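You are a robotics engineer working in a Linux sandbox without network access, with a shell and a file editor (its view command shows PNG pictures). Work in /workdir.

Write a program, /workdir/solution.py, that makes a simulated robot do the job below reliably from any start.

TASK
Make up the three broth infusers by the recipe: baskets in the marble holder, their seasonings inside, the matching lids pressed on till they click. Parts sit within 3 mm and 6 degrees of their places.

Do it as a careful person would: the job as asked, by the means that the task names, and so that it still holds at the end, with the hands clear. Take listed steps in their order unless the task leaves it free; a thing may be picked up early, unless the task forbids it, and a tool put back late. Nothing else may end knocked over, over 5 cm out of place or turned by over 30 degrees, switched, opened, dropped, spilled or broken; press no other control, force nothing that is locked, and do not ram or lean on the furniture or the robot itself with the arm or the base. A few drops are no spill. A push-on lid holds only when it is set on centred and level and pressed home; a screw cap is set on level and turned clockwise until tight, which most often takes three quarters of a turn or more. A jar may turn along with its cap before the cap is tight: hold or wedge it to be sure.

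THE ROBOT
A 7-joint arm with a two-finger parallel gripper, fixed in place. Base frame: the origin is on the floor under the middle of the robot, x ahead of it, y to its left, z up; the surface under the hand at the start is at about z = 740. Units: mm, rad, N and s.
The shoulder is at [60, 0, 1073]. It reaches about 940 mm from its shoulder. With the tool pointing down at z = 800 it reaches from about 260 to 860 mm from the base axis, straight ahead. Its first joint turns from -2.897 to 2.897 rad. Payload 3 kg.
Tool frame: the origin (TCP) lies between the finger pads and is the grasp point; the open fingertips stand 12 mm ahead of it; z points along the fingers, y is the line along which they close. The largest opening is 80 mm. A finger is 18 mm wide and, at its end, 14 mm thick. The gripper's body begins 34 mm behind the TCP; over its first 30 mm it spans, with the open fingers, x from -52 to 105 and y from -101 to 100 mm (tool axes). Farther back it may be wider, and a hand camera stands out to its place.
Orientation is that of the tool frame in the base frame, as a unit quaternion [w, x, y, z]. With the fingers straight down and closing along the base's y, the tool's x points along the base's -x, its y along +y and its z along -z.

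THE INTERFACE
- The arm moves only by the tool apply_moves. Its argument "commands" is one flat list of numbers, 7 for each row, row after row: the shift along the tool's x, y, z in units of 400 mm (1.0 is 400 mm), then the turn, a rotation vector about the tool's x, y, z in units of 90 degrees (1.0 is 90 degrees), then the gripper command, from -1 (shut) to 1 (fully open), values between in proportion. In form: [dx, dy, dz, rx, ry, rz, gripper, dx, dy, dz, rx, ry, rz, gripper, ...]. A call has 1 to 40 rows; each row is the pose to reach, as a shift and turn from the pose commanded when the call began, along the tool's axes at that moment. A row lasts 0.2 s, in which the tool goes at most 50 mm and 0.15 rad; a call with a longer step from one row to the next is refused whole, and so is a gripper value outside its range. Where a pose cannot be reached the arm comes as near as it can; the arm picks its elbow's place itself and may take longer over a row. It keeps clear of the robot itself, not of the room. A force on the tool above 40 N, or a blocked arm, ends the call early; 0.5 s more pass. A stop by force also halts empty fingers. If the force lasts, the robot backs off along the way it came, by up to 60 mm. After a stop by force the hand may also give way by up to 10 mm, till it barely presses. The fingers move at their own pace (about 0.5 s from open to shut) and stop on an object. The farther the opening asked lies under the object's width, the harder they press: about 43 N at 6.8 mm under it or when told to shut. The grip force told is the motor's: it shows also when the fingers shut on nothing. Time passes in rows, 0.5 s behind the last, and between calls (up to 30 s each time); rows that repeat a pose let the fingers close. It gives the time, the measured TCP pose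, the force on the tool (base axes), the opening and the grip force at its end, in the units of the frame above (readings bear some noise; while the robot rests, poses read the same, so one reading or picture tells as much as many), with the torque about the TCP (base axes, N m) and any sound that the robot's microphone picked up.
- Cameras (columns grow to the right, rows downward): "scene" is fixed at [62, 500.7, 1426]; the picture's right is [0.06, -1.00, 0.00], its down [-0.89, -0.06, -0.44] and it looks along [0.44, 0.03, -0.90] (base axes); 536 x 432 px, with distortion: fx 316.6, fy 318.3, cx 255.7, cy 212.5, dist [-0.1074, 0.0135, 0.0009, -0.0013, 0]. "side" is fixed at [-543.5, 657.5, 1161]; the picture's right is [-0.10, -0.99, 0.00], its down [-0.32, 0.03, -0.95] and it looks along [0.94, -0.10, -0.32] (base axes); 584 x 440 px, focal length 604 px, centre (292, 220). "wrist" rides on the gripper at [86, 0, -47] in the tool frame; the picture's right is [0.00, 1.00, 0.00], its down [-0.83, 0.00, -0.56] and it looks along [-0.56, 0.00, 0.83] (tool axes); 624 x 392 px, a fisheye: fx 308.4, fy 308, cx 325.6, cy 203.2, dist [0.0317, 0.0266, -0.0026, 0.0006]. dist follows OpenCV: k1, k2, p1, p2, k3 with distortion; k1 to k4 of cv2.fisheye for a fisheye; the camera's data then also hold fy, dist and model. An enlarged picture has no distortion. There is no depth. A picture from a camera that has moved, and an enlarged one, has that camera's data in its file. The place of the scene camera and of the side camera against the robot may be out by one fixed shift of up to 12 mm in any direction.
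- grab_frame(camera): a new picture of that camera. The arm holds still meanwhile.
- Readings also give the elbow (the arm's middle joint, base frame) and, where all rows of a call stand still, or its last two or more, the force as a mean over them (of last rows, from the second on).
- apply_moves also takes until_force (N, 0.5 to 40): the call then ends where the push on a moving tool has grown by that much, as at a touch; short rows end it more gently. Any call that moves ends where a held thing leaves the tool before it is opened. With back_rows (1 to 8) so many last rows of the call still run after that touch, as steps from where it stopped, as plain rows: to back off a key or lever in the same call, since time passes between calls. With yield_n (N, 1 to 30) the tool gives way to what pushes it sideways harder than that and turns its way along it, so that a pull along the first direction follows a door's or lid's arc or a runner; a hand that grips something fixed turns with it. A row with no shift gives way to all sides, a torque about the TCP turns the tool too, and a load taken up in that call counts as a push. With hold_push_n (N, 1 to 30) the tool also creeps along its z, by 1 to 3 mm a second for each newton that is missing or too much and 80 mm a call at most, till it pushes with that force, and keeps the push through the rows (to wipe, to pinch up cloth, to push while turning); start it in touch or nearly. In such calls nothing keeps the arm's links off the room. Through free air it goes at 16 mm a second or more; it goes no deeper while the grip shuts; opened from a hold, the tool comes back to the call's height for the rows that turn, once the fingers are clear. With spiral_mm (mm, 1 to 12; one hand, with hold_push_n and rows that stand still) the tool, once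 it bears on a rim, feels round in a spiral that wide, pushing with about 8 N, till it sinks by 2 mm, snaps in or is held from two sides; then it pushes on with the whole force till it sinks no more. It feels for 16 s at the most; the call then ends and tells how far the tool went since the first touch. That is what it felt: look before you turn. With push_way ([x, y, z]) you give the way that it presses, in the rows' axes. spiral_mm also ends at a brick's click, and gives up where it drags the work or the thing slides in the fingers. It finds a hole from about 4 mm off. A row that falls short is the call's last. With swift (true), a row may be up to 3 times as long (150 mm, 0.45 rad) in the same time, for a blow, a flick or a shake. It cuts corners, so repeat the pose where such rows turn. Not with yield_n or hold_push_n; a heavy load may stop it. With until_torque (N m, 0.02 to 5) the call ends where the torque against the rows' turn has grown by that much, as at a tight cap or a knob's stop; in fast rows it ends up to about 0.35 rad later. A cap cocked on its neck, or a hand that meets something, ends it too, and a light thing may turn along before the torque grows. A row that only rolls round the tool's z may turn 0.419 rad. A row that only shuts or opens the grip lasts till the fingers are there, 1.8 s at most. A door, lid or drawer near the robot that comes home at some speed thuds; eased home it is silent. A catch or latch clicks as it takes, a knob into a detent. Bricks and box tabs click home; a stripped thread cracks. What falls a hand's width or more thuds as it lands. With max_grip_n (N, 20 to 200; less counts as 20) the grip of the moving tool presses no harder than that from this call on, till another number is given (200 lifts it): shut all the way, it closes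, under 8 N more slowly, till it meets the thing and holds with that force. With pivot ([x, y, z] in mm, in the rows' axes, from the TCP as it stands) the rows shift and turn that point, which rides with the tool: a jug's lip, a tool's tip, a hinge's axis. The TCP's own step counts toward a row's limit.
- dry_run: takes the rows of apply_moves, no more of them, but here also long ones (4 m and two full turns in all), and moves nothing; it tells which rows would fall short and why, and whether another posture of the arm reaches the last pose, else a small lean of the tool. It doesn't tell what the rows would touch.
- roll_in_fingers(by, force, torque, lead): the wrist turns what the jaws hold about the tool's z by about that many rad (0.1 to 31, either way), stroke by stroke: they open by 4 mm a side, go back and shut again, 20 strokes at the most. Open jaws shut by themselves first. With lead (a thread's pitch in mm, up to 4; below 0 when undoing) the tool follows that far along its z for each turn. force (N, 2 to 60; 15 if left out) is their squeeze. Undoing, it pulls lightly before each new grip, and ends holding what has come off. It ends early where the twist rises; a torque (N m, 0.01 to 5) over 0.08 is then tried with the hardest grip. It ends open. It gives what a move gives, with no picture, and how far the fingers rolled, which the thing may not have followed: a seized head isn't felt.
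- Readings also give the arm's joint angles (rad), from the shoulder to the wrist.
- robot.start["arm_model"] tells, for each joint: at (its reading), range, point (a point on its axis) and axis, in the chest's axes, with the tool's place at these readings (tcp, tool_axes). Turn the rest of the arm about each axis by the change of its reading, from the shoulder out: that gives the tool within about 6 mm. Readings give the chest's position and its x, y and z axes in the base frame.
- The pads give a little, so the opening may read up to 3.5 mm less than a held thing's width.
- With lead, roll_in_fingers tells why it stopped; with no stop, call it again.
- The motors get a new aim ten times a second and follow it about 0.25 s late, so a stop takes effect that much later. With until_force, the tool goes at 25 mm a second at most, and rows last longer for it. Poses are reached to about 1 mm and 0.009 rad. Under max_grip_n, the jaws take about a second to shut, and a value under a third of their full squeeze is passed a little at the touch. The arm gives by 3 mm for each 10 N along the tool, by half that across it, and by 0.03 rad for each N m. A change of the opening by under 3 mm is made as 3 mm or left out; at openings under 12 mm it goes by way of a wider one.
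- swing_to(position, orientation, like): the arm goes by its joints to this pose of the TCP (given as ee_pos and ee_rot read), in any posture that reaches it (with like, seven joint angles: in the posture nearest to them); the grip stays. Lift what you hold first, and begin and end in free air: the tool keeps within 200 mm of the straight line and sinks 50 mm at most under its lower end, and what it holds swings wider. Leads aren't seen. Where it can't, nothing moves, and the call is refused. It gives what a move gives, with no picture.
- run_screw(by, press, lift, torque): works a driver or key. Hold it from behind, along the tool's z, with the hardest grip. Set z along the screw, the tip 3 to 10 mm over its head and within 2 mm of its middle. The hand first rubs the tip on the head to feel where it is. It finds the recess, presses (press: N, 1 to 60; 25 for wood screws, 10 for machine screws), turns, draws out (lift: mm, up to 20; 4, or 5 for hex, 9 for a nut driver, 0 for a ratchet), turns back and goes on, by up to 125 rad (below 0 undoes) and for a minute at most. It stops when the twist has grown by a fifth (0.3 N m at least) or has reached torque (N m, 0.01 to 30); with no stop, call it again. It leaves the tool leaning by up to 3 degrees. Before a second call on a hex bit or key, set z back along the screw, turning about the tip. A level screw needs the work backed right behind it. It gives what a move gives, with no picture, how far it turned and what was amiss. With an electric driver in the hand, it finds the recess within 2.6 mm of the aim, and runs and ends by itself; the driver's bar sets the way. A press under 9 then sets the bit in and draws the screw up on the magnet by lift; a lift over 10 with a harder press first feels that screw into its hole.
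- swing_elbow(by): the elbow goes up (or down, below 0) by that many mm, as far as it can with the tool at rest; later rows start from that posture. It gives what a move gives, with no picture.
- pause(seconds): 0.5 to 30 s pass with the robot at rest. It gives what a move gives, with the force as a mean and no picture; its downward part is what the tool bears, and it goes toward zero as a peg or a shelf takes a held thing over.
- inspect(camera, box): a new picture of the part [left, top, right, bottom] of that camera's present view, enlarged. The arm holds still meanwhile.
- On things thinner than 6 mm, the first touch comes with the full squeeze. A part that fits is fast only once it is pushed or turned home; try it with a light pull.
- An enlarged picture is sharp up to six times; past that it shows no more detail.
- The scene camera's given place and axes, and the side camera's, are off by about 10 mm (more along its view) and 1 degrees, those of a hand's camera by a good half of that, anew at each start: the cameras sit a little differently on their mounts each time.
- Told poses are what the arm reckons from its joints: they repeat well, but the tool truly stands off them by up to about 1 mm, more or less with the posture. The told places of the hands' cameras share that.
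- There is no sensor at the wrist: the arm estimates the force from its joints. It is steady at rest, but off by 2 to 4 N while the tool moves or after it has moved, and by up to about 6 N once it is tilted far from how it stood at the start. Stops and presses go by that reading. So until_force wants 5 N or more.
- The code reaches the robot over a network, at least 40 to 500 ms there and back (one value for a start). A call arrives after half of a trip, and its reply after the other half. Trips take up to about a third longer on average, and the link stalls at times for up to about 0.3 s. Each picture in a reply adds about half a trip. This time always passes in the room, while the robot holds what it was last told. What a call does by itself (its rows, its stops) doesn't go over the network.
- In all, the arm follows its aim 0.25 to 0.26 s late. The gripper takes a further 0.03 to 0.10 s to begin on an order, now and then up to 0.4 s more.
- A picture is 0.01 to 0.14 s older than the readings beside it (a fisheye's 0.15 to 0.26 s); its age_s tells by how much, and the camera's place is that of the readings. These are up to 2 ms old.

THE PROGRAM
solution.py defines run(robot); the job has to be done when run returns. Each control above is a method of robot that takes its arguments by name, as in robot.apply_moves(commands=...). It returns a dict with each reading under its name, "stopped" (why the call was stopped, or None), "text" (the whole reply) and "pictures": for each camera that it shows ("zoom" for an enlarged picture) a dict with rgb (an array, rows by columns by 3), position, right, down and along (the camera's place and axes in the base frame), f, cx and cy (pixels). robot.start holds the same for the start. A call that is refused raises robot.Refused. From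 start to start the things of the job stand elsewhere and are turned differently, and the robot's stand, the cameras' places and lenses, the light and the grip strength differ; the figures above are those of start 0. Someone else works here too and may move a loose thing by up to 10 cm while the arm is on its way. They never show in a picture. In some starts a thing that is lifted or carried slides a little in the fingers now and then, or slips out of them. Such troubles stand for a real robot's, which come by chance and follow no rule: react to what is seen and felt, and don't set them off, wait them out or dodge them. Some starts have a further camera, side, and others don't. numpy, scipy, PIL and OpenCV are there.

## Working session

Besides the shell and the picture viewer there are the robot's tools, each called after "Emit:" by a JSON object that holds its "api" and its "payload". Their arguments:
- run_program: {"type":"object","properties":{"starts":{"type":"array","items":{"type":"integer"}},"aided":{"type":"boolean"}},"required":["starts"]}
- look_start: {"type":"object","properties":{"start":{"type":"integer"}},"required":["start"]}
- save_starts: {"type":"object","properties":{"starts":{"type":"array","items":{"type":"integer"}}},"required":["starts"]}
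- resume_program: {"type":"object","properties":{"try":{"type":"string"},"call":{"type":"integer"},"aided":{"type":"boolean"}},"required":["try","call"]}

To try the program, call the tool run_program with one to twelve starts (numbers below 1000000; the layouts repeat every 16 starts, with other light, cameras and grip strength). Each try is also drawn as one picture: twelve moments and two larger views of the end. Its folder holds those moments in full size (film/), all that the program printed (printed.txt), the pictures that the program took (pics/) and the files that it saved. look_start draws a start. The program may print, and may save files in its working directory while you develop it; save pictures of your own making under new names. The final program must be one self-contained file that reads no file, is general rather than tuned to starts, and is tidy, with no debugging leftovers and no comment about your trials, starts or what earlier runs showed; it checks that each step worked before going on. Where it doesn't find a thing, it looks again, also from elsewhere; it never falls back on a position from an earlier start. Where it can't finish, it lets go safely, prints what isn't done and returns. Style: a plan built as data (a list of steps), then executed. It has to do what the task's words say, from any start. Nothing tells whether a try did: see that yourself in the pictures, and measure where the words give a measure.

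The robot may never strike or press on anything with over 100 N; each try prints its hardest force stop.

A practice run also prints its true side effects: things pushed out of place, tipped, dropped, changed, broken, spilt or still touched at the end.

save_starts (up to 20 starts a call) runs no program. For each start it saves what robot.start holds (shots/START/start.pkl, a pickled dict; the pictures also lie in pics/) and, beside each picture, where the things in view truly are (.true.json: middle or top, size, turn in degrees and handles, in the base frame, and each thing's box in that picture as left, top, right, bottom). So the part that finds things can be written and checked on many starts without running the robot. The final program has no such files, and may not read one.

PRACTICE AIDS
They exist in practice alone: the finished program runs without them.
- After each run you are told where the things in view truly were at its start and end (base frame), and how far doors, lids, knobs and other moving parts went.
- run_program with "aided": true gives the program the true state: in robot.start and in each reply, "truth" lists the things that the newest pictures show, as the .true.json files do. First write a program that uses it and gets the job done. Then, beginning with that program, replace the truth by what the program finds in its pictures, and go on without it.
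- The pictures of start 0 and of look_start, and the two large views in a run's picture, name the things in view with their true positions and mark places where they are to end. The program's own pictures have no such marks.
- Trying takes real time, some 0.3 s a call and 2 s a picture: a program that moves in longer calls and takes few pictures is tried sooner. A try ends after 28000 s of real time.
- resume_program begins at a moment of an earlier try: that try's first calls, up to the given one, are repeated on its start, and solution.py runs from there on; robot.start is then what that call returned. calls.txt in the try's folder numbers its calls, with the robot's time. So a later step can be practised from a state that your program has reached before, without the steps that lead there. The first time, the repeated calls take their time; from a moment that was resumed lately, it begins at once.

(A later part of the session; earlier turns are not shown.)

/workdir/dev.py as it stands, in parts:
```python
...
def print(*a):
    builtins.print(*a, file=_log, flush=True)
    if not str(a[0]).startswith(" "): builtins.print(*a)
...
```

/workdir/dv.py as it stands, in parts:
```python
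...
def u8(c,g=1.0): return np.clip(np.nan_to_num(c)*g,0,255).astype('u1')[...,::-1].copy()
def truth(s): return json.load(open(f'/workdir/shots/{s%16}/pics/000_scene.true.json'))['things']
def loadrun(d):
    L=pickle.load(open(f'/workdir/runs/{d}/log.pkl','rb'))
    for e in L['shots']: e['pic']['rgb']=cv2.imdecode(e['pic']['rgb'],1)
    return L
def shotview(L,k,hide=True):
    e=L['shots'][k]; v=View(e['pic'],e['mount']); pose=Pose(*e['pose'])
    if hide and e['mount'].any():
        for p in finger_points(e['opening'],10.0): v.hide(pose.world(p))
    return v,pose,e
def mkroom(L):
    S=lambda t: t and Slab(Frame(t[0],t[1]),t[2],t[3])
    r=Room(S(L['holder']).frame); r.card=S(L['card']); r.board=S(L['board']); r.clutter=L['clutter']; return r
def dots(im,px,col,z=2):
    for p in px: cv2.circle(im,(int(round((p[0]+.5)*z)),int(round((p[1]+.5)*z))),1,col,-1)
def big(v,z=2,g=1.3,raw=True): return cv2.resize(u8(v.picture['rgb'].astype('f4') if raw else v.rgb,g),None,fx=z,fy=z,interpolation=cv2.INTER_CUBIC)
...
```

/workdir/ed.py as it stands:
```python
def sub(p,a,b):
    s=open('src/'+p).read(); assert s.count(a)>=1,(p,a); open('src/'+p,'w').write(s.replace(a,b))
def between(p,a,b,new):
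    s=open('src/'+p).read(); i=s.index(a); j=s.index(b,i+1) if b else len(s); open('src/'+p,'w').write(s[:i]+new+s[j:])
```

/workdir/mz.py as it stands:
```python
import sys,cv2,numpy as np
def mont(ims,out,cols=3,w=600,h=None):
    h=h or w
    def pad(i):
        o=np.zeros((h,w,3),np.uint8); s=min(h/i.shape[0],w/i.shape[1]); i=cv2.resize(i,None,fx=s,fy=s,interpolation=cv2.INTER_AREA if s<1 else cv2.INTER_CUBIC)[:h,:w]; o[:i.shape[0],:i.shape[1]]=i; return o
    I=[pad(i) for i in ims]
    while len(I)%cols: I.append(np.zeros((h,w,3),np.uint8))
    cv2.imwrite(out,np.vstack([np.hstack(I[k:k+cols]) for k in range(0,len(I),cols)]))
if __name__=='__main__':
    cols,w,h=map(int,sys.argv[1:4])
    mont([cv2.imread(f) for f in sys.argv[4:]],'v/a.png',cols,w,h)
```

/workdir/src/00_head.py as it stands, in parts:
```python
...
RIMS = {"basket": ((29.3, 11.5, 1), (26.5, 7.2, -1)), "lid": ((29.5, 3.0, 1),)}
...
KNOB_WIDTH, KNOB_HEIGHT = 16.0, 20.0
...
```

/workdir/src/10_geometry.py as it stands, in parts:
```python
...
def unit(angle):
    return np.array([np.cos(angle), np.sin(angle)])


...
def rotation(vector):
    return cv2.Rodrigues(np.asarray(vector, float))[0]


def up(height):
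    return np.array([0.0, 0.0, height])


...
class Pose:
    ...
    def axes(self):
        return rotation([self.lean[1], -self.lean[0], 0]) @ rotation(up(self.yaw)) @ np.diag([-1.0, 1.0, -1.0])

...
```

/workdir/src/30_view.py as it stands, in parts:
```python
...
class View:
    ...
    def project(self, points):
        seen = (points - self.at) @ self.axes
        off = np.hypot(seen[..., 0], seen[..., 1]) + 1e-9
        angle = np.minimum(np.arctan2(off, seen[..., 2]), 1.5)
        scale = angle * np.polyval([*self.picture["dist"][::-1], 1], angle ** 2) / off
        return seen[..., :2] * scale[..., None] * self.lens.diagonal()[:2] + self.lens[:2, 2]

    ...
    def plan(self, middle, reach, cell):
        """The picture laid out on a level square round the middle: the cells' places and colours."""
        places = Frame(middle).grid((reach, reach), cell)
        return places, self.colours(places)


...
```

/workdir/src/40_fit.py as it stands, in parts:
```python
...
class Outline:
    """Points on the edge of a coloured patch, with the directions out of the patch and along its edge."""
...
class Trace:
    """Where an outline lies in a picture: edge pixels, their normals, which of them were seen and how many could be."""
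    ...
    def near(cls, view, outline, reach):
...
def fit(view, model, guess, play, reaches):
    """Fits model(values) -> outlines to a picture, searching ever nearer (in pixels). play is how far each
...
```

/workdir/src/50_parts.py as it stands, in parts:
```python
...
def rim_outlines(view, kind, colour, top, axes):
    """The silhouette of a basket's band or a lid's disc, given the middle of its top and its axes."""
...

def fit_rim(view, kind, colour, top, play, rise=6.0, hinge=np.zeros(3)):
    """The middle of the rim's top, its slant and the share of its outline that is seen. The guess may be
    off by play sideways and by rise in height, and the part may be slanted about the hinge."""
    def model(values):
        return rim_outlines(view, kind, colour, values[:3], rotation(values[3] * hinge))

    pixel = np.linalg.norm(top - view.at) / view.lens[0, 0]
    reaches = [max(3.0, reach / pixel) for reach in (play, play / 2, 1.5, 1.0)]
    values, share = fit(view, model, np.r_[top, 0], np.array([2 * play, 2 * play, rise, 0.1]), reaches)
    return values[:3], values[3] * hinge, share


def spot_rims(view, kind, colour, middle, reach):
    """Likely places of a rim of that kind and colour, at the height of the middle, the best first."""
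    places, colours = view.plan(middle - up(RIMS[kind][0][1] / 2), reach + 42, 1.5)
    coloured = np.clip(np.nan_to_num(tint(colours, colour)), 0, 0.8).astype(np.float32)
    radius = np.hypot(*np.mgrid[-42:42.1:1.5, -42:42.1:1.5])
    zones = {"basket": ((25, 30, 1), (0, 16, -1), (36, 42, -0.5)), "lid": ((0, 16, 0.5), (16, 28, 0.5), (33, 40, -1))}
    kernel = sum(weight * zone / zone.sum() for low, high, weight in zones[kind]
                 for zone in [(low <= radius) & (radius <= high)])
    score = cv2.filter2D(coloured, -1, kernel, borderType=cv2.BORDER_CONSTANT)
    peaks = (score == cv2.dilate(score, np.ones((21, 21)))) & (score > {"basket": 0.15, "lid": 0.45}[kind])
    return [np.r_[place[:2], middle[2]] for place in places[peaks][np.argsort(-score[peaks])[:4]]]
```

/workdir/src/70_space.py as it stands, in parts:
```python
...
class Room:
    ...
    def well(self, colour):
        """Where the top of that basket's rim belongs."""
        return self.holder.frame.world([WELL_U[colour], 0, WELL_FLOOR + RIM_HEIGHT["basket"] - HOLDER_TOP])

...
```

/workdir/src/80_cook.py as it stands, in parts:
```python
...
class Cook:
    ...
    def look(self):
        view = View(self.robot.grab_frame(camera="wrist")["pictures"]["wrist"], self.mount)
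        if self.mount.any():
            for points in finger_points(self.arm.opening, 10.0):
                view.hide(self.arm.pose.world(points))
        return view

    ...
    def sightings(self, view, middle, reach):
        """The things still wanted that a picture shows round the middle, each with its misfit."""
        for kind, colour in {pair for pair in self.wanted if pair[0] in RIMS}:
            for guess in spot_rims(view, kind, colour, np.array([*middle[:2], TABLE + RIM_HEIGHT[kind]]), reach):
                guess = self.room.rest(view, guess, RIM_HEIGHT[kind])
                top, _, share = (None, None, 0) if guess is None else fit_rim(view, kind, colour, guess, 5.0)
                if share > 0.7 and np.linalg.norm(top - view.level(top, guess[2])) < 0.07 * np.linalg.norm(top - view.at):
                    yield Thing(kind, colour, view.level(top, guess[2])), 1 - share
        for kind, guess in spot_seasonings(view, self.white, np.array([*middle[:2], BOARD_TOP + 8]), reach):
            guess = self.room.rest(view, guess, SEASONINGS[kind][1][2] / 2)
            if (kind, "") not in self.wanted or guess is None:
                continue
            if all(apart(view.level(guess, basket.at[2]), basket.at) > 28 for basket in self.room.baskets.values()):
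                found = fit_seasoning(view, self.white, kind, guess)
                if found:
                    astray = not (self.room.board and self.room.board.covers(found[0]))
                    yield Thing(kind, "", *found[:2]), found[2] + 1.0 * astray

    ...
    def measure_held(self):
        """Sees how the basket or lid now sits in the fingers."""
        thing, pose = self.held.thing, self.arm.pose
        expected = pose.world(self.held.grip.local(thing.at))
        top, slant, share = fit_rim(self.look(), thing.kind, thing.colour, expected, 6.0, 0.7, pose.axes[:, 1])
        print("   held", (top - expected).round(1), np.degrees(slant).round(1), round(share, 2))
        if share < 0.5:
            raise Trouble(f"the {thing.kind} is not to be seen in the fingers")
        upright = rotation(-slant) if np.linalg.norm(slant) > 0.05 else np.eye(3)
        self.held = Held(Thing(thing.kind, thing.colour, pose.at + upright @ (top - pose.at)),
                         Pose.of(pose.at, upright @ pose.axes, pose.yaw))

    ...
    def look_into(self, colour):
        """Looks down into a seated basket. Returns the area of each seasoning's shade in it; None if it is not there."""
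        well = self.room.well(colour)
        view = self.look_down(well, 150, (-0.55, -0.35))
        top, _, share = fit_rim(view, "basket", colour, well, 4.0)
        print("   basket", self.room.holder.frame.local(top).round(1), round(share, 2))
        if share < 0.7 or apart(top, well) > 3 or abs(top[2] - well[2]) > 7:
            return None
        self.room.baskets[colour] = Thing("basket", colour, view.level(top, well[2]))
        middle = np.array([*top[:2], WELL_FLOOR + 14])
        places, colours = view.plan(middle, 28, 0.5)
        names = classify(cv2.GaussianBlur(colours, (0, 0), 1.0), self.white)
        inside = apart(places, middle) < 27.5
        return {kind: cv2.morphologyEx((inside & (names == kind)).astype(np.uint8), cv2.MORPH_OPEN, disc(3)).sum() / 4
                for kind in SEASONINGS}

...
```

View /workdir/runs/012_start0/film.png

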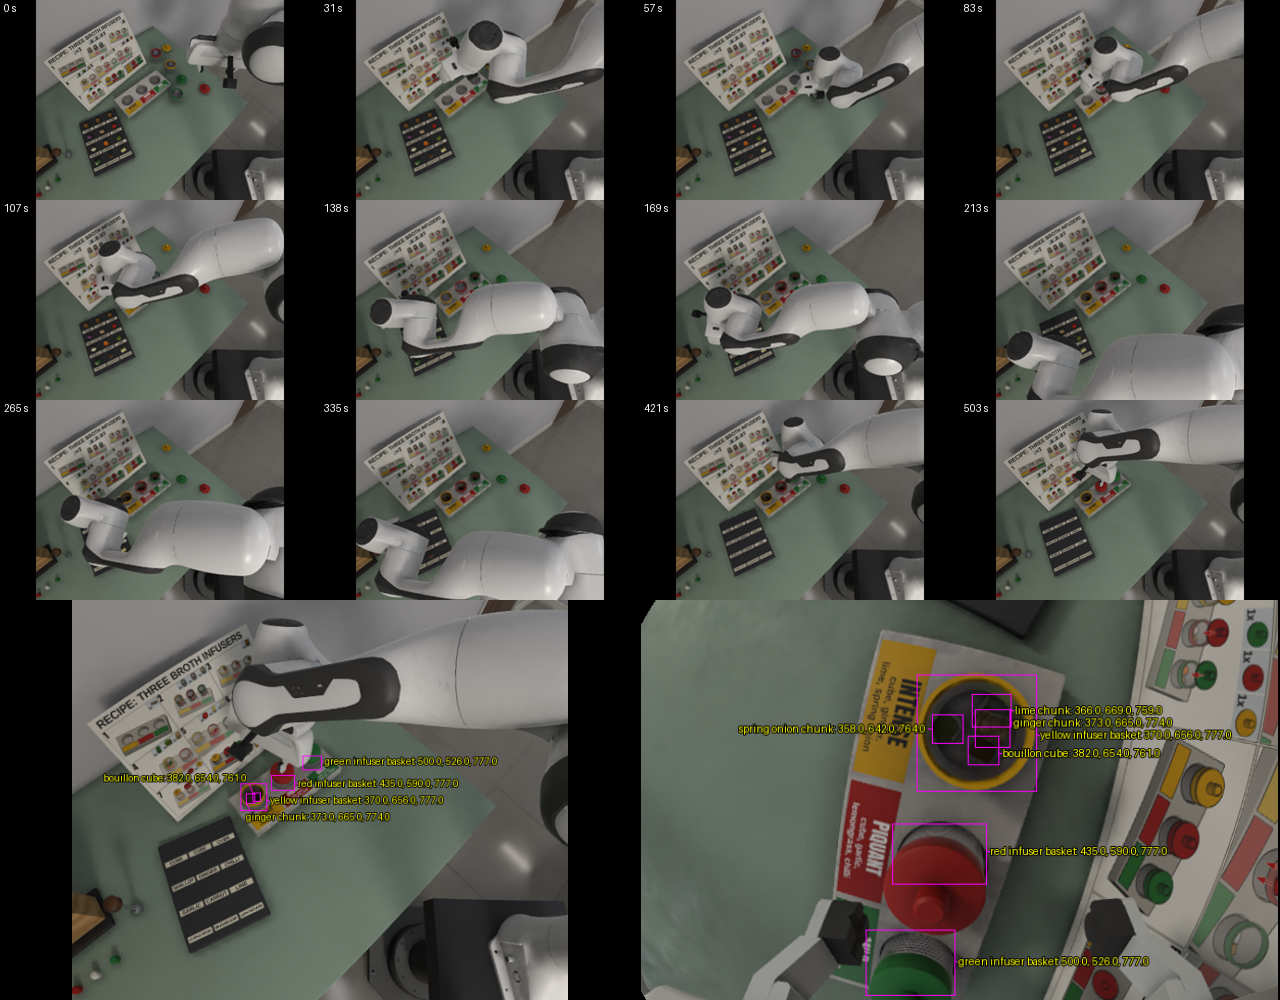

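```bash
cd /workdir && awk '/== add the mushroom/,/== add the carrot/' runs/012_start0/log.txt | cut -c1-170; awk '/== press the lid of the green/,/== press the lid of the red/' runs/012_start0/log.txt | grep -E "until_force|look" | cut -c1-420;  grep -E "hear" runs/012_start0/log.txt | cut -c1-10,150-400; sed -n '214,218p' runs/012_start0/calls.txt | cut -c1-150; python -c "
from dv import *
for t in truth(0): print(t['name'],t['size'],t['foot_top_z'],end='; ')"
```

```text
  == add the mushroom of the green infuser cpu 39
  211 t386 15 {} j38 [102.  691.8 812.6] err [-1.  -0.3  1.4] y-1.61 l0.00 o37.5 g0 [ 1. -2.  0.] [ 1.9  0.8 -0.4  1.6  0.5  0.8  1.4]
  212 look 51
  213 t387 2 {} j38 [ 99.  691.1 792.7] err [-0.7 -0.9  1.5] y-1.62 l0.00 o37.5 g0 [ 2. -1.  1.] [ 1.9  0.9 -0.4  1.6  0.5  0.8  1.4]
  214 t389 7 {'until_force': 8.0} j38 [ 98.4 691.4 767.6] err [-1.3 -0.6  1.4] y-1.62 l0.00 o37.5 g0 [2. 0. 1.] [ 1.9  0.9 -0.4  1.6  0.5  0.8  1.3]
  215 t391 1 {'max_grip_n': 20.0} j0 [ 98.6 691.4 767.7] err [-1.1 -0.6  1.5] y-1.62 l0.00 o16.2 g18 [2. 0. 1.] [ 1.9  0.9 -0.4  1.6  0.5  0.8  1.3]
  216 t392 4 {} j0 [ 99.  691.2 813.1] err [-0.7 -0.8  1.9] y-1.62 l0.00 o13.8 g18 [ 2. -0. -1.] [ 1.9  0.8 -0.5  1.6  0.5  0.8  1.4]
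  217 t398 25 {} j0 [487.6 525.6 837.9] err [-1.3 -0.7  0.4] y-0.99 l0.00 o13.5 g18 [ 1. -3.  1.] [ 1.3  0.8 -0.5  1.7  0.5  0.8  0.7]
  218 t400 6 {'until_force': 8.0} j0 [487.8 525.6 819.7] err [-1.1 -0.7  0.2] y-0.99 l0.00 o13.5 g17 [ 1. -0.  2.] [ 1.3  0.8 -0.5  1.7  0.5  0.8  0.7]
  219 t401 2 {} j33 [487.8 525.6 819.7] err [-1.1 -0.7  0.2] y-0.99 l0.00 o32.7 g0 [ 1. -0.  2.] [ 1.3  0.8 -0.5  1.7  0.5  0.8  0.7]
  220 t402 3 {} j33 [487.8 525.5 865.1] err [-1.1 -0.8  0.6] y-0.99 l0.00 o32.7 g0 [ 1. -1. -1.] [ 1.4  0.7 -0.5  1.7  0.5  0.9  0.7]
  221 elbow t404 [ 0.5 -0.3 -0.3] [ 159.  248. 1262.] [ 204.  212. 1275.] [ 1.   0.7 -0.2  1.7  0.1  0.8  0.9] None
  222 t405 6 {} j80 [562.9 518.8 880.4] err [-1.  -0.7 -0.4] y-0.91 l0.35 o80.1 g0 [ 3. -1.  2.] [ 0.8  0.9 -0.1  1.1  0.3  1.4  0.7]
  223 look 52
   basket [91.1 -0.6 35.5] 0.98
   inside {'mushroom': np.float64(124.75)}
  == add the carrot of the green infuser cpu 40
  237 look 55
  239 t433 7 {'until_force': 8.0} j33 [526.5 376.1 764.9] err [-1.6 -0.9  0.7] y-0.81 l0.00 o32.7 g0 [ 1. -2.  1.] [ 0.8  0.7 -0.2  2.   0.2  0.5  0.7]
  243 look 56
  245 t442 8 {'until_force': 8.0} j0 [496.6 526.4 824.2] err [-0.3 -0.4  4.7] y-1.01 l0.01 o16.5 g43 [ 3. -1.  2.] [ 1.   0.7 -0.1  1.6  0.1  0.8  0.9] stopped in row 8: the force on the tool changed by as much as was asked; the commanded pose now lies on the row's line, as far along as the tool got
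  246 t444 7 {'until_force': 25.0} j0 [497.5 527.  822.9] err [ 0.6  0.2 12.4] y-1.01 l0.00 o16.5 g43 [-2. -7. 22.] [ 1.   0.7 -0.1  1.6  0.1  0.8  0.9] heard: snap
  250 look 57
  246 t444.9] heard: snap
  261 t468rd: snap stopped in row 9: the force on the tool changed by as much as was asked; the commanded pose now lies on the row's line, as far along as the tool got
214 389.4 s apply_moves
215 391.2 s apply_moves
216 392.5 s apply_moves
217 398.1 s apply_moves
218 399.9 s apply_moves
yellow infuser basket [58.0, 58.0, 55.0] [740.0, 795.0]; bouillon cube [15.0, 15.0, 15.0] [752.0, 767.0]; ginger chunk [22.0, 18.0, 15.0] [752.0, 767.0]; lime chunk [18.0, 18.0, 17.0] [752.0, 769.0]; spring onion chunk [22.0, 16.0, 15.0] [752.0, 767.0]; red infuser basket [58.0, 58.0, 55.0] [740.0, 795.0]; bouillon cube [15.0, 15.0, 15.0] [752.0, 767.0]; small peeled clove [24.0, 17.0, 15.0] [752.0, 767.0]; lemongrass chunk [22.0, 16.0, 15.0] [752.0, 767.0]; red cherry pepper [22.0, 18.0, 17.0] [752.0, 769.0]; green infuser basket [58.0, 58.0, 55.0] [740.0, 795.0]; bouillon cube [15.0, 15.0, 15.0] [752.0, 767.0]; carrot chunk [20.0, 20.0, 15.0] [752.0, 767.0]; mushroom cap [21.0, 21.0, 16.0] [752.0, 767.0]; small shallot [24.0, 16.0, 16.0] [752.0, 768.0]; yellow infuser lid [59.0, 59.0, 30.0] [740.0, 770.0]; 
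```

```bash
cd /workdir && cp solution.py /tmp/sol_dev.py && cat > solution.py <<'E'
def run(robot):
    r = robot.grab_frame(camera="wrist")
E
cat > t26.py <<'E'
from dv import *
import sys
L=loadrun('012_start0'); room=mkroom(L); ims=[]
for k in (51,): ims.append(u8(shotview(L,k,False)[0].rgb,1.8)[100:330,210:440])
steps=[(k,e['step']) for k,e in enumerate(L['shots'])]
for i,(k,s) in enumerate(steps[:-1]):
    if s and steps[i+1][1]!=s and 'lid' not in s:
        col=s.split()[-2]; v=shotview(L,k)[0]; w=room.well(col); im=u8(v.plan(np.r_[w[:2],766],32,.25)[1],2.5)[::-1].copy(); cv2.putText(im,f"{k} {s.split()[2]}",(3,18),0,.6,(0,255,255),1); ims.append(im)
mont(ims,'v/a.png',6,250)
E
python t26.py
```

```text
(no output)
```

View /workdir/v/a.png

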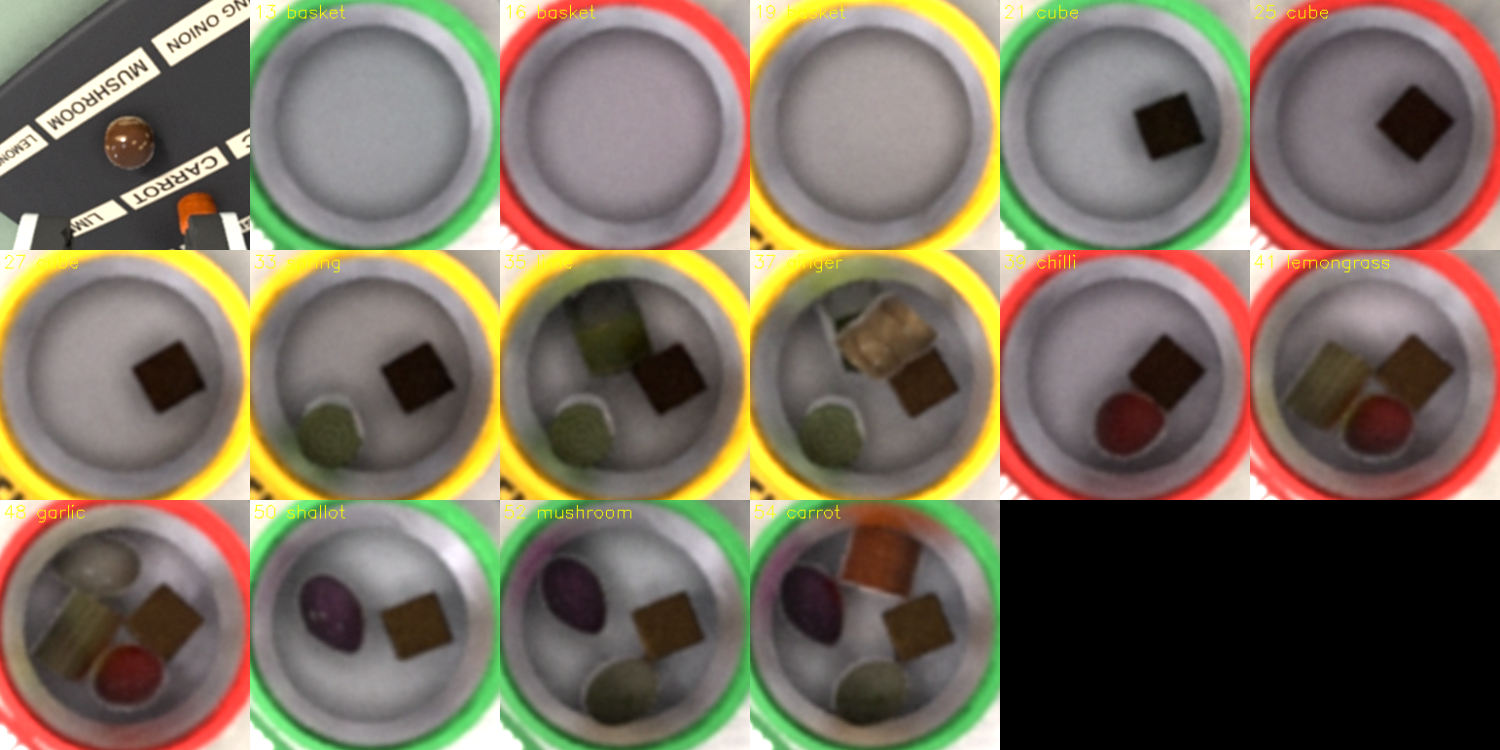

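Emit:
{"api": "resume_program", "payload": {"try": "012_start0", "call": 215}}

```text
start 0: the program ran to its end; ended at 391 s after 1 calls; force stops 0; side effects: inf mushroom broken; inf mushroom is still touched; picture: runs/013_start0/film.png
truly, at the start (base frame, mm): yellow infuser basket middle [595.0, 444.0, 767.0], turned -42.0 degrees; bouillon cube middle [227.0, 835.0, 759.0], turned -78.0 degrees; ginger chunk middle [205.0, 753.0, 760.0], turned -65.0 degrees; lime chunk middle [184.0, 671.0, 761.0], turned -52.0 degrees; spring onion chunk middle [72.0, 744.0, 760.0], turned -39.0 degrees; red infuser basket middle [674.0, 530.0, 767.0], turned -40.0 degrees; bouillon cube middle [257.0, 784.0, 759.0], turned -76.0 degrees; small peeled clove middle [123.0, 774.0, 760.0], turned -63.0 degrees; lemongrass chunk middle [132.0, 641.0, 759.0], turned -50.0 degrees; red cherry pepper middle [236.0, 701.0, 760.0], turned -37.0 degrees; green infuser basket middle [412.0, 410.0, 767.0], turned -74.0 degrees; bouillon cube middle [288.0, 732.0, 759.0], turned -74.0 degrees; carrot chunk middle [154.0, 723.0, 759.0], turned -61.0 degrees; mushroom cap middle [102.0, 692.0, 760.0], turned -48.0 degrees; small shallot middle [175.0, 805.0, 760.0], turned -85.0 degrees; yellow infuser lid middle [761.0, 466.0, 755.0], turned -21.0 degrees
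truly, at the end (base frame, mm): yellow infuser basket middle [370.0, 656.0, 777.0], turned -42.0 degrees; bouillon cube middle [382.0, 654.0, 761.0], turned -149.0 degrees; ginger chunk middle [373.0, 665.0, 774.0], turned -142.0 degrees; lime chunk middle [366.0, 669.0, 759.0], turned 20.0 degrees; spring onion chunk middle [358.0, 642.0, 764.0], turned -71.0 degrees; red infuser basket middle [435.0, 591.0, 777.0], turned -40.0 degrees; bouillon cube middle [446.0, 592.0, 761.0], turned -42.0 degrees; small peeled clove middle [429.0, 607.0, 763.0], turned -178.0 degrees; lemongrass chunk middle [423.0, 588.0, 761.0], turned -125.0 degrees; red cherry pepper middle [436.0, 577.0, 764.0], turned 25.0 degrees; green infuser basket middle [500.0, 526.0, 777.0], turned -74.0 degrees; bouillon cube middle [512.0, 526.0, 761.0], turned -69.0 degrees; carrot chunk middle [154.0, 723.0, 759.0], turned -61.0 degrees; mushroom cap middle [102.0, 691.0, 760.0], turned -46.0 degrees; small shallot middle [490.0, 529.0, 763.0], turned -58.0 degrees; yellow infuser lid middle [761.0, 466.0, 755.0], turned -21.0 degrees
```

```bash
cd /workdir && cat > solution.py <<'E'
import numpy as np
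def run(robot):
    def j(w, n=3, **k):
        r = robot.apply_moves(commands=[0,0,0,0,0,0,w/40-1]*n, **k); return r
    out=[]
    for w in (22, 21, 20.5, 20, 19.5, 19, 18.5):
        j(27); r = j(w, 4, max_grip_n=20)
        out.append(f"{w}: o{r['opening']:.1f} g{r['grasp_force']:.1f}")
    print(*out, sep=" | "); print(r["text"])
    r = robot.apply_moves(commands=sum([[0,0,-k*10/400,0,0,0,w/40-1] for k in (1,2,3,4,4,4)],[])); print(r["opening"], r["grasp_force"], r["stopped"])
E
```

```text
(no output)
```

Emit:
{"api": "resume_program", "payload": {"try": "012_start0", "call": 214}}

```text
start 0: the program ran to its end; ended at 413 s after 15 calls; force stops 0; side effects: inf mushroom is still touched; picture: runs/014_start0/film.png
truly, at the start (base frame, mm): yellow infuser basket middle [595.0, 444.0, 767.0], turned -42.0 degrees; bouillon cube middle [227.0, 835.0, 759.0], turned -78.0 degrees; ginger chunk middle [205.0, 753.0, 760.0], turned -65.0 degrees; lime chunk middle [184.0, 671.0, 761.0], turned -52.0 degrees; spring onion chunk middle [72.0, 744.0, 760.0], turned -39.0 degrees; red infuser basket middle [674.0, 530.0, 767.0], turned -40.0 degrees; bouillon cube middle [257.0, 784.0, 759.0], turned -76.0 degrees; small peeled clove middle [123.0, 774.0, 760.0], turned -63.0 degrees; lemongrass chunk middle [132.0, 641.0, 759.0], turned -50.0 degrees; red cherry pepper middle [236.0, 701.0, 760.0], turned -37.0 degrees; green infuser basket middle [412.0, 410.0, 767.0], turned -74.0 degrees; bouillon cube middle [288.0, 732.0, 759.0], turned -74.0 degrees; carrot chunk middle [154.0, 723.0, 759.0], turned -61.0 degrees; mushroom cap middle [102.0, 692.0, 760.0], turned -48.0 degrees; small shallot middle [175.0, 805.0, 760.0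], turned -85.0 degrees; yellow infuser lid middle [761.0, 466.0, 755.0], turned -21.0 degrees
truly, at the end (base frame, mm): yellow infuser basket middle [370.0, 656.0, 777.0], turned -42.0 degrees; bouillon cube middle [382.0, 654.0, 761.0], turned -149.0 degrees; ginger chunk middle [373.0, 665.0, 774.0], turned -142.0 degrees; lime chunk middle [366.0, 669.0, 759.0], turned 20.0 degrees; spring onion chunk middle [358.0, 642.0, 764.0], turned -71.0 degrees; red infuser basket middle [435.0, 591.0, 777.0], turned -40.0 degrees; bouillon cube middle [446.0, 592.0, 761.0], turned -42.0 degrees; small peeled clove middle [429.0, 607.0, 763.0], turned -178.0 degrees; lemongrass chunk middle [423.0, 588.0, 761.0], turned -125.0 degrees; red cherry pepper middle [436.0, 577.0, 764.0], turned 25.0 degrees; green infuser basket middle [500.0, 526.0, 777.0], turned -74.0 degrees; bouillon cube middle [512.0, 526.0, 761.0], turned -69.0 degrees; carrot chunk middle [154.0, 723.0, 759.0], turned -61.0 degrees; mushroom cap middle [102.0, 691.0, 800.0], turned -47.0 degrees; small shallot middle [490.0, 529.0, 763.0], turned -58.0 degrees; yellow infuser lid middle [761.0, 466.0, 755.0], turned -21.0 degrees
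22: o21.6 g0.0 | 21: o22.8 g0.0 | 20.5: o19.8 g0.7 | 20: o20.1 g0.8 | 19.5: o18.6 g6.3 | 19: o19.2 g3.1 | 18.5: o18.9 g3.0
time: 410.9
ee_pos: [98.4, 691.1, 767.8]
ee_rot: [-0.003, 0.052, 0.999, -0.001]
wrist_force: [1.6, 0.3, 0.7]
mean force: [1.61, 0.31, 0.71]
torque: [0.06, 0.07, 0.15]
opening: 18.9
grasp_force: 3.0
joint angles: [1.88, 0.934, -0.431, 1.552, 0.51, 0.775, 1.335]
elbow: [1.8, 295.1, 1201.1]
joints allow a turn about the tool's z of: [0.873, -5.76]
chest position: [0.0, -0.0, 1072.9]
chest axes: [[1.0, 0.0, 0.0], [0.0, 1.0, 0.0], [0.0, 0.0, 1.0]]
18.9 3.4 None
```

```bash
cd /workdir && cat > solution.py <<'E'
import numpy as np, cv2
def run(robot):
    def j(w, n=1, **k):
        return robot.apply_moves(commands=[0,0,0,0,0,0,w/40-1]*n, **k)
    for mg in (200, 20):
      for back, n in ((4, 1), (8, 1), (4, 5)):
        e=[]
        for w in np.linspace(24, 26, 12):
            j(w+back, n, max_grip_n=mg); r = j(w, n); e.append(r["opening"]-w)
        print(mg, back, n, np.round(e,1))
    out=[]; ims=[]
    for w in np.arange(20, 14.9, -0.5):
        j(w+5); r = j(w); r2 = j(w, 3)
        out.append(f"{w}: o{r['opening']:.1f} g{r['grasp_force']:.1f} > {r2['opening']:.1f} {r2['grasp_force']:.1f}" + (" SND" if "heard" in r["text"]+r2["text"] else ""))
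        im=robot.grab_frame(camera="wrist")["pictures"]["wrist"]["rgb"][230:392,245:407,::-1].copy(); cv2.putText(im,f"{r2['grasp_force']:.1f}",(3,18),0,.6,(0,255,255),1); ims.append(im)
    print(*out, sep="\n"); cv2.imwrite("sq.png",np.vstack([np.hstack(ims[:6]),np.hstack(ims[5:11])]))
E
```

```text
(no output)
```

Emit:
{"api": "resume_program", "payload": {"try": "012_start0", "call": 214}}

```text
start 0: the program ran to its end; ended at 596 s after 188 calls; force stops 0; side effects: inf mushroom is still touched; picture: runs/015_start0/film.png
truly, at the start (base frame, mm): yellow infuser basket middle [595.0, 444.0, 767.0], turned -42.0 degrees; bouillon cube middle [227.0, 835.0, 759.0], turned -78.0 degrees; ginger chunk middle [205.0, 753.0, 760.0], turned -65.0 degrees; lime chunk middle [184.0, 671.0, 761.0], turned -52.0 degrees; spring onion chunk middle [72.0, 744.0, 760.0], turned -39.0 degrees; red infuser basket middle [674.0, 530.0, 767.0], turned -40.0 degrees; bouillon cube middle [257.0, 784.0, 759.0], turned -76.0 degrees; small peeled clove middle [123.0, 774.0, 760.0], turned -63.0 degrees; lemongrass chunk middle [132.0, 641.0, 759.0], turned -50.0 degrees; red cherry pepper middle [236.0, 701.0, 760.0], turned -37.0 degrees; green infuser basket middle [412.0, 410.0, 767.0], turned -74.0 degrees; bouillon cube middle [288.0, 732.0, 759.0], turned -74.0 degrees; carrot chunk middle [154.0, 723.0, 759.0], turned -61.0 degrees; mushroom cap middle [102.0, 692.0, 760.0], turned -48.0 degrees; small shallot middle [175.0, 805.0, 760.0], turned -85.0 degrees; yellow infuser lid middle [761.0, 466.0, 755.0], turned -21.0 degrees
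truly, at the end (base frame, mm): yellow infuser basket middle [370.0, 656.0, 777.0], turned -42.0 degrees; bouillon cube middle [382.0, 654.0, 761.0], turned -149.0 degrees; ginger chunk middle [373.0, 665.0, 774.0], turned -142.0 degrees; red infuser basket middle [435.0, 591.0, 777.0], turned -40.0 degrees; bouillon cube middle [446.0, 592.0, 761.0], turned -42.0 degrees; green infuser basket middle [500.0, 526.0, 777.0], turned -74.0 degrees; bouillon cube middle [512.0, 526.0, 761.0], turned -69.0 degrees; carrot chunk middle [154.0, 723.0, 759.0], turned -61.0 degrees; mushroom cap middle [102.0, 691.0, 760.0], turned -46.0 degrees; yellow infuser lid middle [761.0, 466.0, 755.0], turned -21.0 degrees; red infuser lid middle [478.0, 249.0, 755.0], turned -65.0 degrees; green infuser lid middle [529.0, 377.0, 755.0], turned -69.0 degrees; black prep board middle [171.0, 733.0, 746.0], turned -60.0 degrees; carrying handle middle [89.0, 895.0, 795.0], turned -45.0 degrees; green fork tip middle [-21.0, 913.0, 749.0], turned -45.0 degrees; white fork tip middle [-56.0, 948.0, 749.0], turned -45.0 degrees
200 4 1 [-0.3  0.4  0.2  0.1 -0.1 -0.3  0.4  0.2  0.  -0.1 -0.3 -0.5]
200 8 1 [-0.3  0.4  0.2  0.1 -0.1 -0.3  0.4  0.2  0.  -0.1 -0.3 -0.5]
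200 4 5 [-0.3  0.4  0.2  0.1 -0.1 -0.3  0.4  0.2  0.  -0.1 -0.3 -0.5]
20 4 1 [-0.3  0.4  0.2  0.1 -0.1 -0.3  0.4  0.2  0.  -0.1 -0.3 -0.5]
20 8 1 [-0.3  0.4  0.2  0.1 -0.1  0.3 -0.5  0.5  0.3  0.2 -0.  -0.2]
20 4 5 [-0.3 -0.5  0.5  0.4  0.2 -0.  -0.2 -0.4  0.3  0.2 -0.  -0.2]
20.0: o19.2 g1.8 > 19.2 2.6
19.5: o19.5 g1.3 > 19.5 1.0
19.0: o19.2 g2.3 > 19.2 2.8
18.5: o18.9 g3.5 > 18.9 3.4
18.0: o18.9 g4.2 > 18.9 3.7
17.5: o18.3 g7.4 > 18.3 7.6
17.0: o18.3 g8.0 > 18.3 8.0
16.5: o18.3 g8.6 > 18.3 8.6
16.0: o17.4 g10.4 > 17.4 10.2
15.5: o17.1 g11.2 > 17.1 10.9
15.0: o17.1 g10.6 > 17.1 10.7
```

```bash
cd /workdir; grep -n -E "look" runs/012_start0/log.txt | tail -9 | tr '\n' ' '; cat > t21.py <<'E'
from dv import *
L=loadrun('012_start0'); room=mkroom(L); ims=[]
for k,col,dz in ((56,'green',764.2-750),(59,'red',765-750),(62,'yellow',766.3-750)):
    v,pose,e=shotview(L,k); p=pose.at-up(dz)
    top,sl,sh=fit_rim(v,'lid',col,p,6.,.7,pose.axes[:,1]); print(top-p,np.degrees(sl@pose.axes[:,1]),sh,np.degrees(pose.lean@unit(pose.yaw)))
    im=big(v,3,1.3)
    for o in rim_outlines(v,'lid',col,top,rotation(sl)):
        dots(im,v.project(o.points),(255,0,0),3); T=Trace.near(v,o,6); dots(im,T.pixels[T.seen],(255,255,255),3)
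    for o in rim_outlines(v,'lid',col,p,np.eye(3)): dots(im,v.project(o.points),(0,255,255),3)
    c=(v.project(top)*3).astype(int); ims.append(im[max(0,c[1]-330):c[1]+330,max(0,c[0]-400):c[0]+400])
mont(ims,'v/a.png',2,800,660)
E
python t21.py
```

```text
286:  237 look 55 292:  243 look 56 302:  250 look 57 306:  252 look 58 312:  258 look 59 322:  265 look 60 326:  267 look 61 332:  273 look 62 342:  281 look 63 [ 1.88 -0.49 -0.36] -2.381926330115283 0.7837837837837838 -0.22864213578899653
[ 1.15 -0.38 -0.12] -7.327330790527203 0.9166666666666666 -5.852072224726683
[-0.75 -0.65 -0.14] -7.275566617602582 0.4634146341463415 16.8242383810522
```

View /workdir/v/a.png

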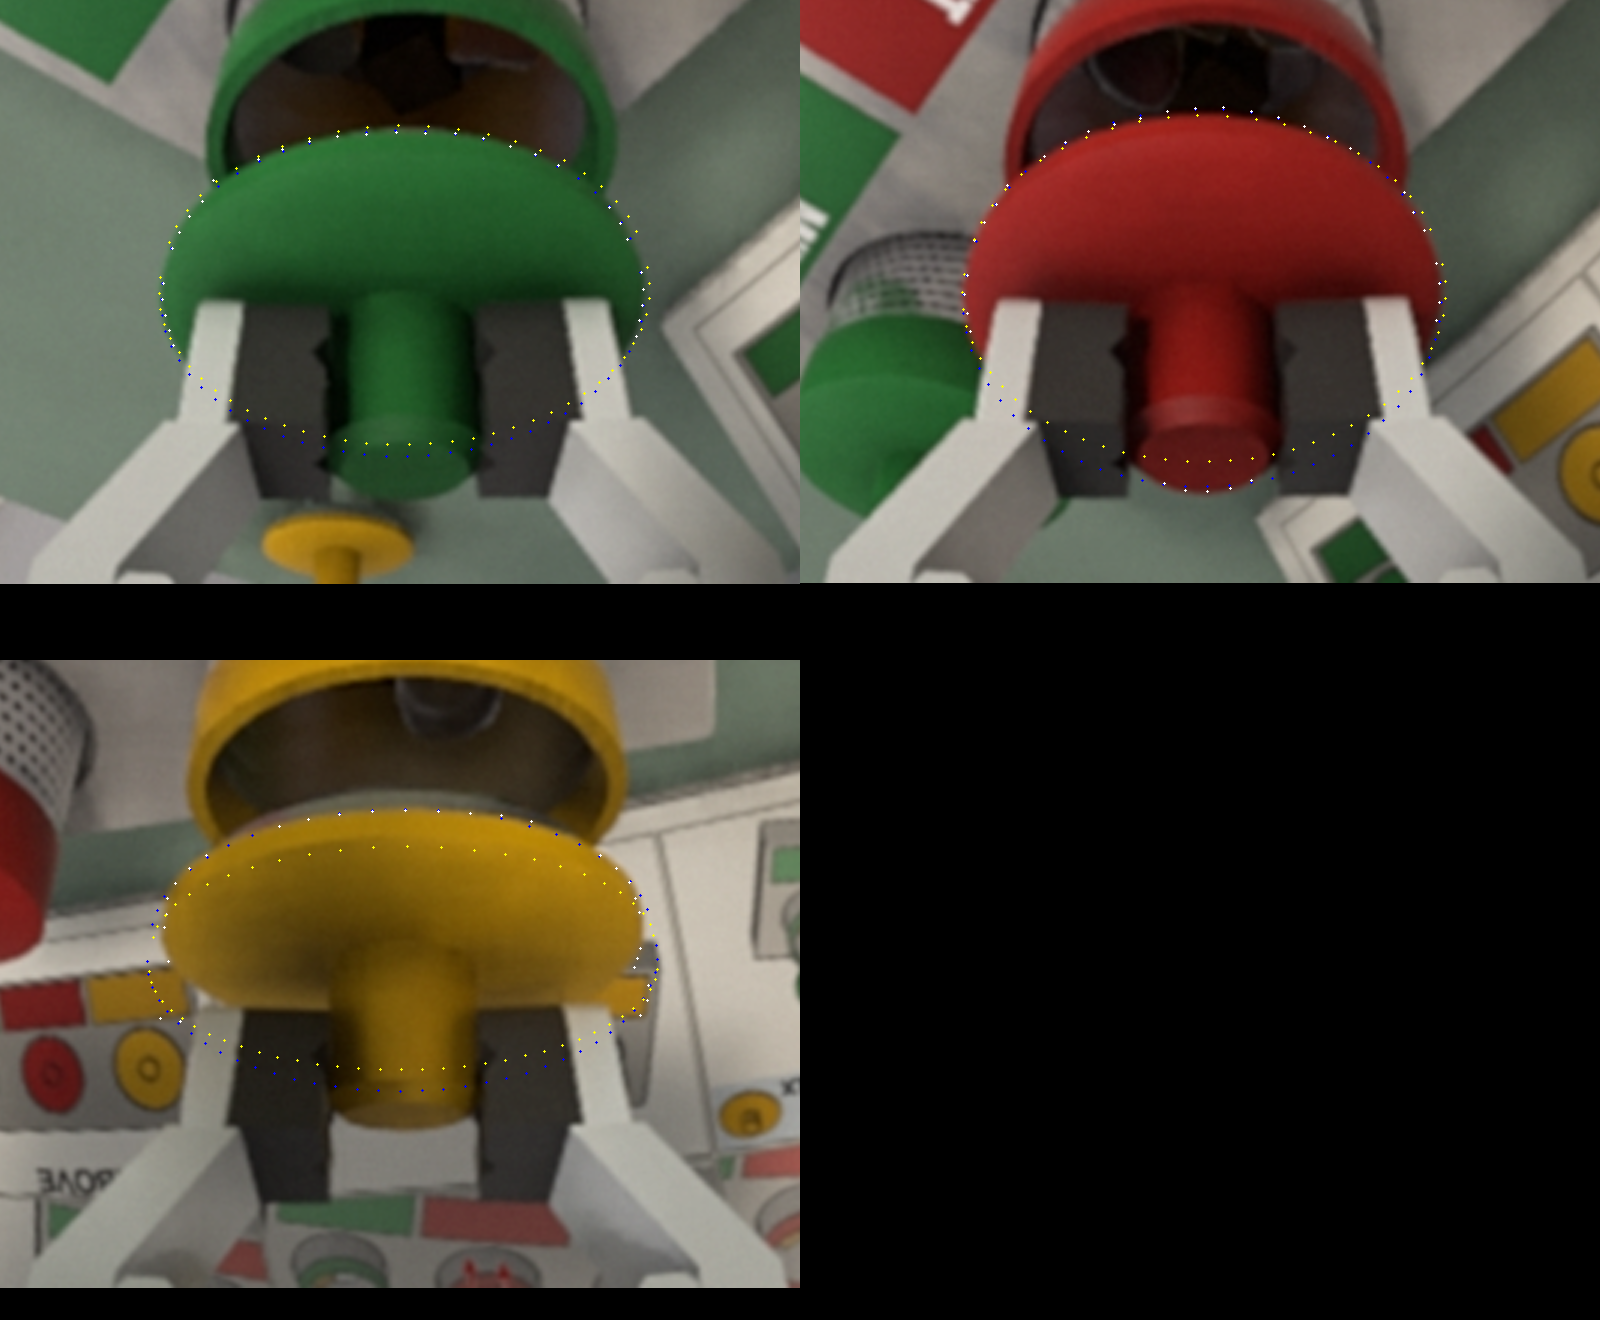

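```bash
cd /workdir && python - <<'E'
from ed import *
between('50_parts.py','def fit_rim','def spot_rims','''def search_reaches(view, place, play):
    pixel = np.linalg.norm(place - view.at) / view.lens[0, 0]
    return [max(3.0, reach / pixel) for reach in (play, play / 2, 1.5, 1.0)]


def fit_rim(view, kind, colour, top, play):
    """The middle of an upright rim's top, from a guess that is off by up to play, and the share of it that is seen."""
    return fit(view, lambda top: rim_outlines(view, kind, colour, top, np.eye(3)),
               top, np.array([2 * play, 2 * play, 6.0]), search_reaches(view, top, play))


def fit_held(view, kind, colour, top, pose):
    """Like fit_rim for a part that may have slid and swung between the pads. Also gives its swing, a rotation vector."""
    across, hinge, along = pose.axes.T
    pivot = top + up(KNOB_HEIGHT - 2 if kind == "lid" else -RIMS["basket"][0][1] / 2)

    def placed(values):
        axes = rotation(values[3] * hinge)
        return pivot + values[:3] @ [across, hinge, along] + axes @ (top - pivot), axes

    def model(values):
        place, axes = placed(values)
        outlines = rim_outlines(view, kind, colour, place, axes)
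        if kind == "lid":
            outward = np.array([rotation(up(turn)) @ np.r_[unit(pose.yaw), 0] for turn in np.linspace(-1, 1, 20)]) @ axes.T
            outlines.append(Outline(place + KNOB_HEIGHT * axes[:, 2] + outward * KNOB_WIDTH / 2, outward,
                                    np.cross(axes[:, 2], outward), colour))
        return outlines

    values, share = fit(view, model, np.zeros(4), np.array([4.0, 1.0, 4.0, 0.3]), search_reaches(view, top, 8.0))
    fit_held.last = values, model(values)
    return placed(values)[0], values[3] * hinge, share


''')
sub('80_cook.py','''top, _, share = (None, None, 0) if guess is None''','''top, share = (None, 0) if guess is None''')
sub('80_cook.py','top, _, share = fit_rim','top, share = fit_rim')
sub('80_cook.py','fit_rim(self.look(), thing.kind, thing.colour, expected, 6.0, 0.7, pose.axes[:, 1])','fit_held(self.look(), thing.kind, thing.colour, expected, pose)')
E
grep -n -A3 "press the lid" runs/012_start0/log.txt | grep -v look | cut -c1-100 | head -0; cat > t21.py <<'E'
from dv import *
L=loadrun('012_start0'); room=mkroom(L); ims=[]
for k,kind,col,dz in ((56,'lid','green',764.9-750),(59,'lid','red',766.3-750),(62,'lid','yellow',766-750),(12,'basket','green',-2.4),(15,'basket','red',-2.8),(18,'basket','yellow',-3)):
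    v,pose,e=shotview(L,k); p=pose.at-up(dz)
    top,sl,sh=fit_held(v,kind,col,p,pose); val,outs=fit_held.last; print(top-p,val[:3],np.degrees(val[3]).round(1),round(sh,2),np.degrees(pose.lean@unit(pose.yaw)).round(1))
    im=big(v,3,1.3)
    for o in outs:
        dots(im,v.project(o.points),(255,0,0),3); T=Trace.near(v,o,3); dots(im,T.pixels[T.seen],(255,255,255),3)
    c=(v.project(top)*3).astype(int); ims.append(im[max(0,c[1]-250):c[1]+250,max(0,c[0]-300):c[0]+300])
mont(ims[:3],'v/a.png',3,530,440)
E
python t21.py
```

```text
[ 4.18 -0.76 -0.51] [ 0.7 -0.2  1.2] -15.9 0.67 -0.2
[ 2.42 -0.49 -0.54] [ 0.38 -0.16  0.82] -9.4 0.94 -5.9
[1.53 0.76 0.58] [ 2.8  -0.11 -0.82] -14.9 0.38 16.8
[-1.11 -0.06 -1.18] [-1.1  -0.09  1.17] 0.0 0.87 -0.1
[ 0.56  1.   -1.1 ] [ 0.84 -0.31  1.29] -0.2 1.0 -11.4
[ 0.99  0.63 -0.59] [ 1.25 -0.35  0.59] 1.3 0.85 0.1
```

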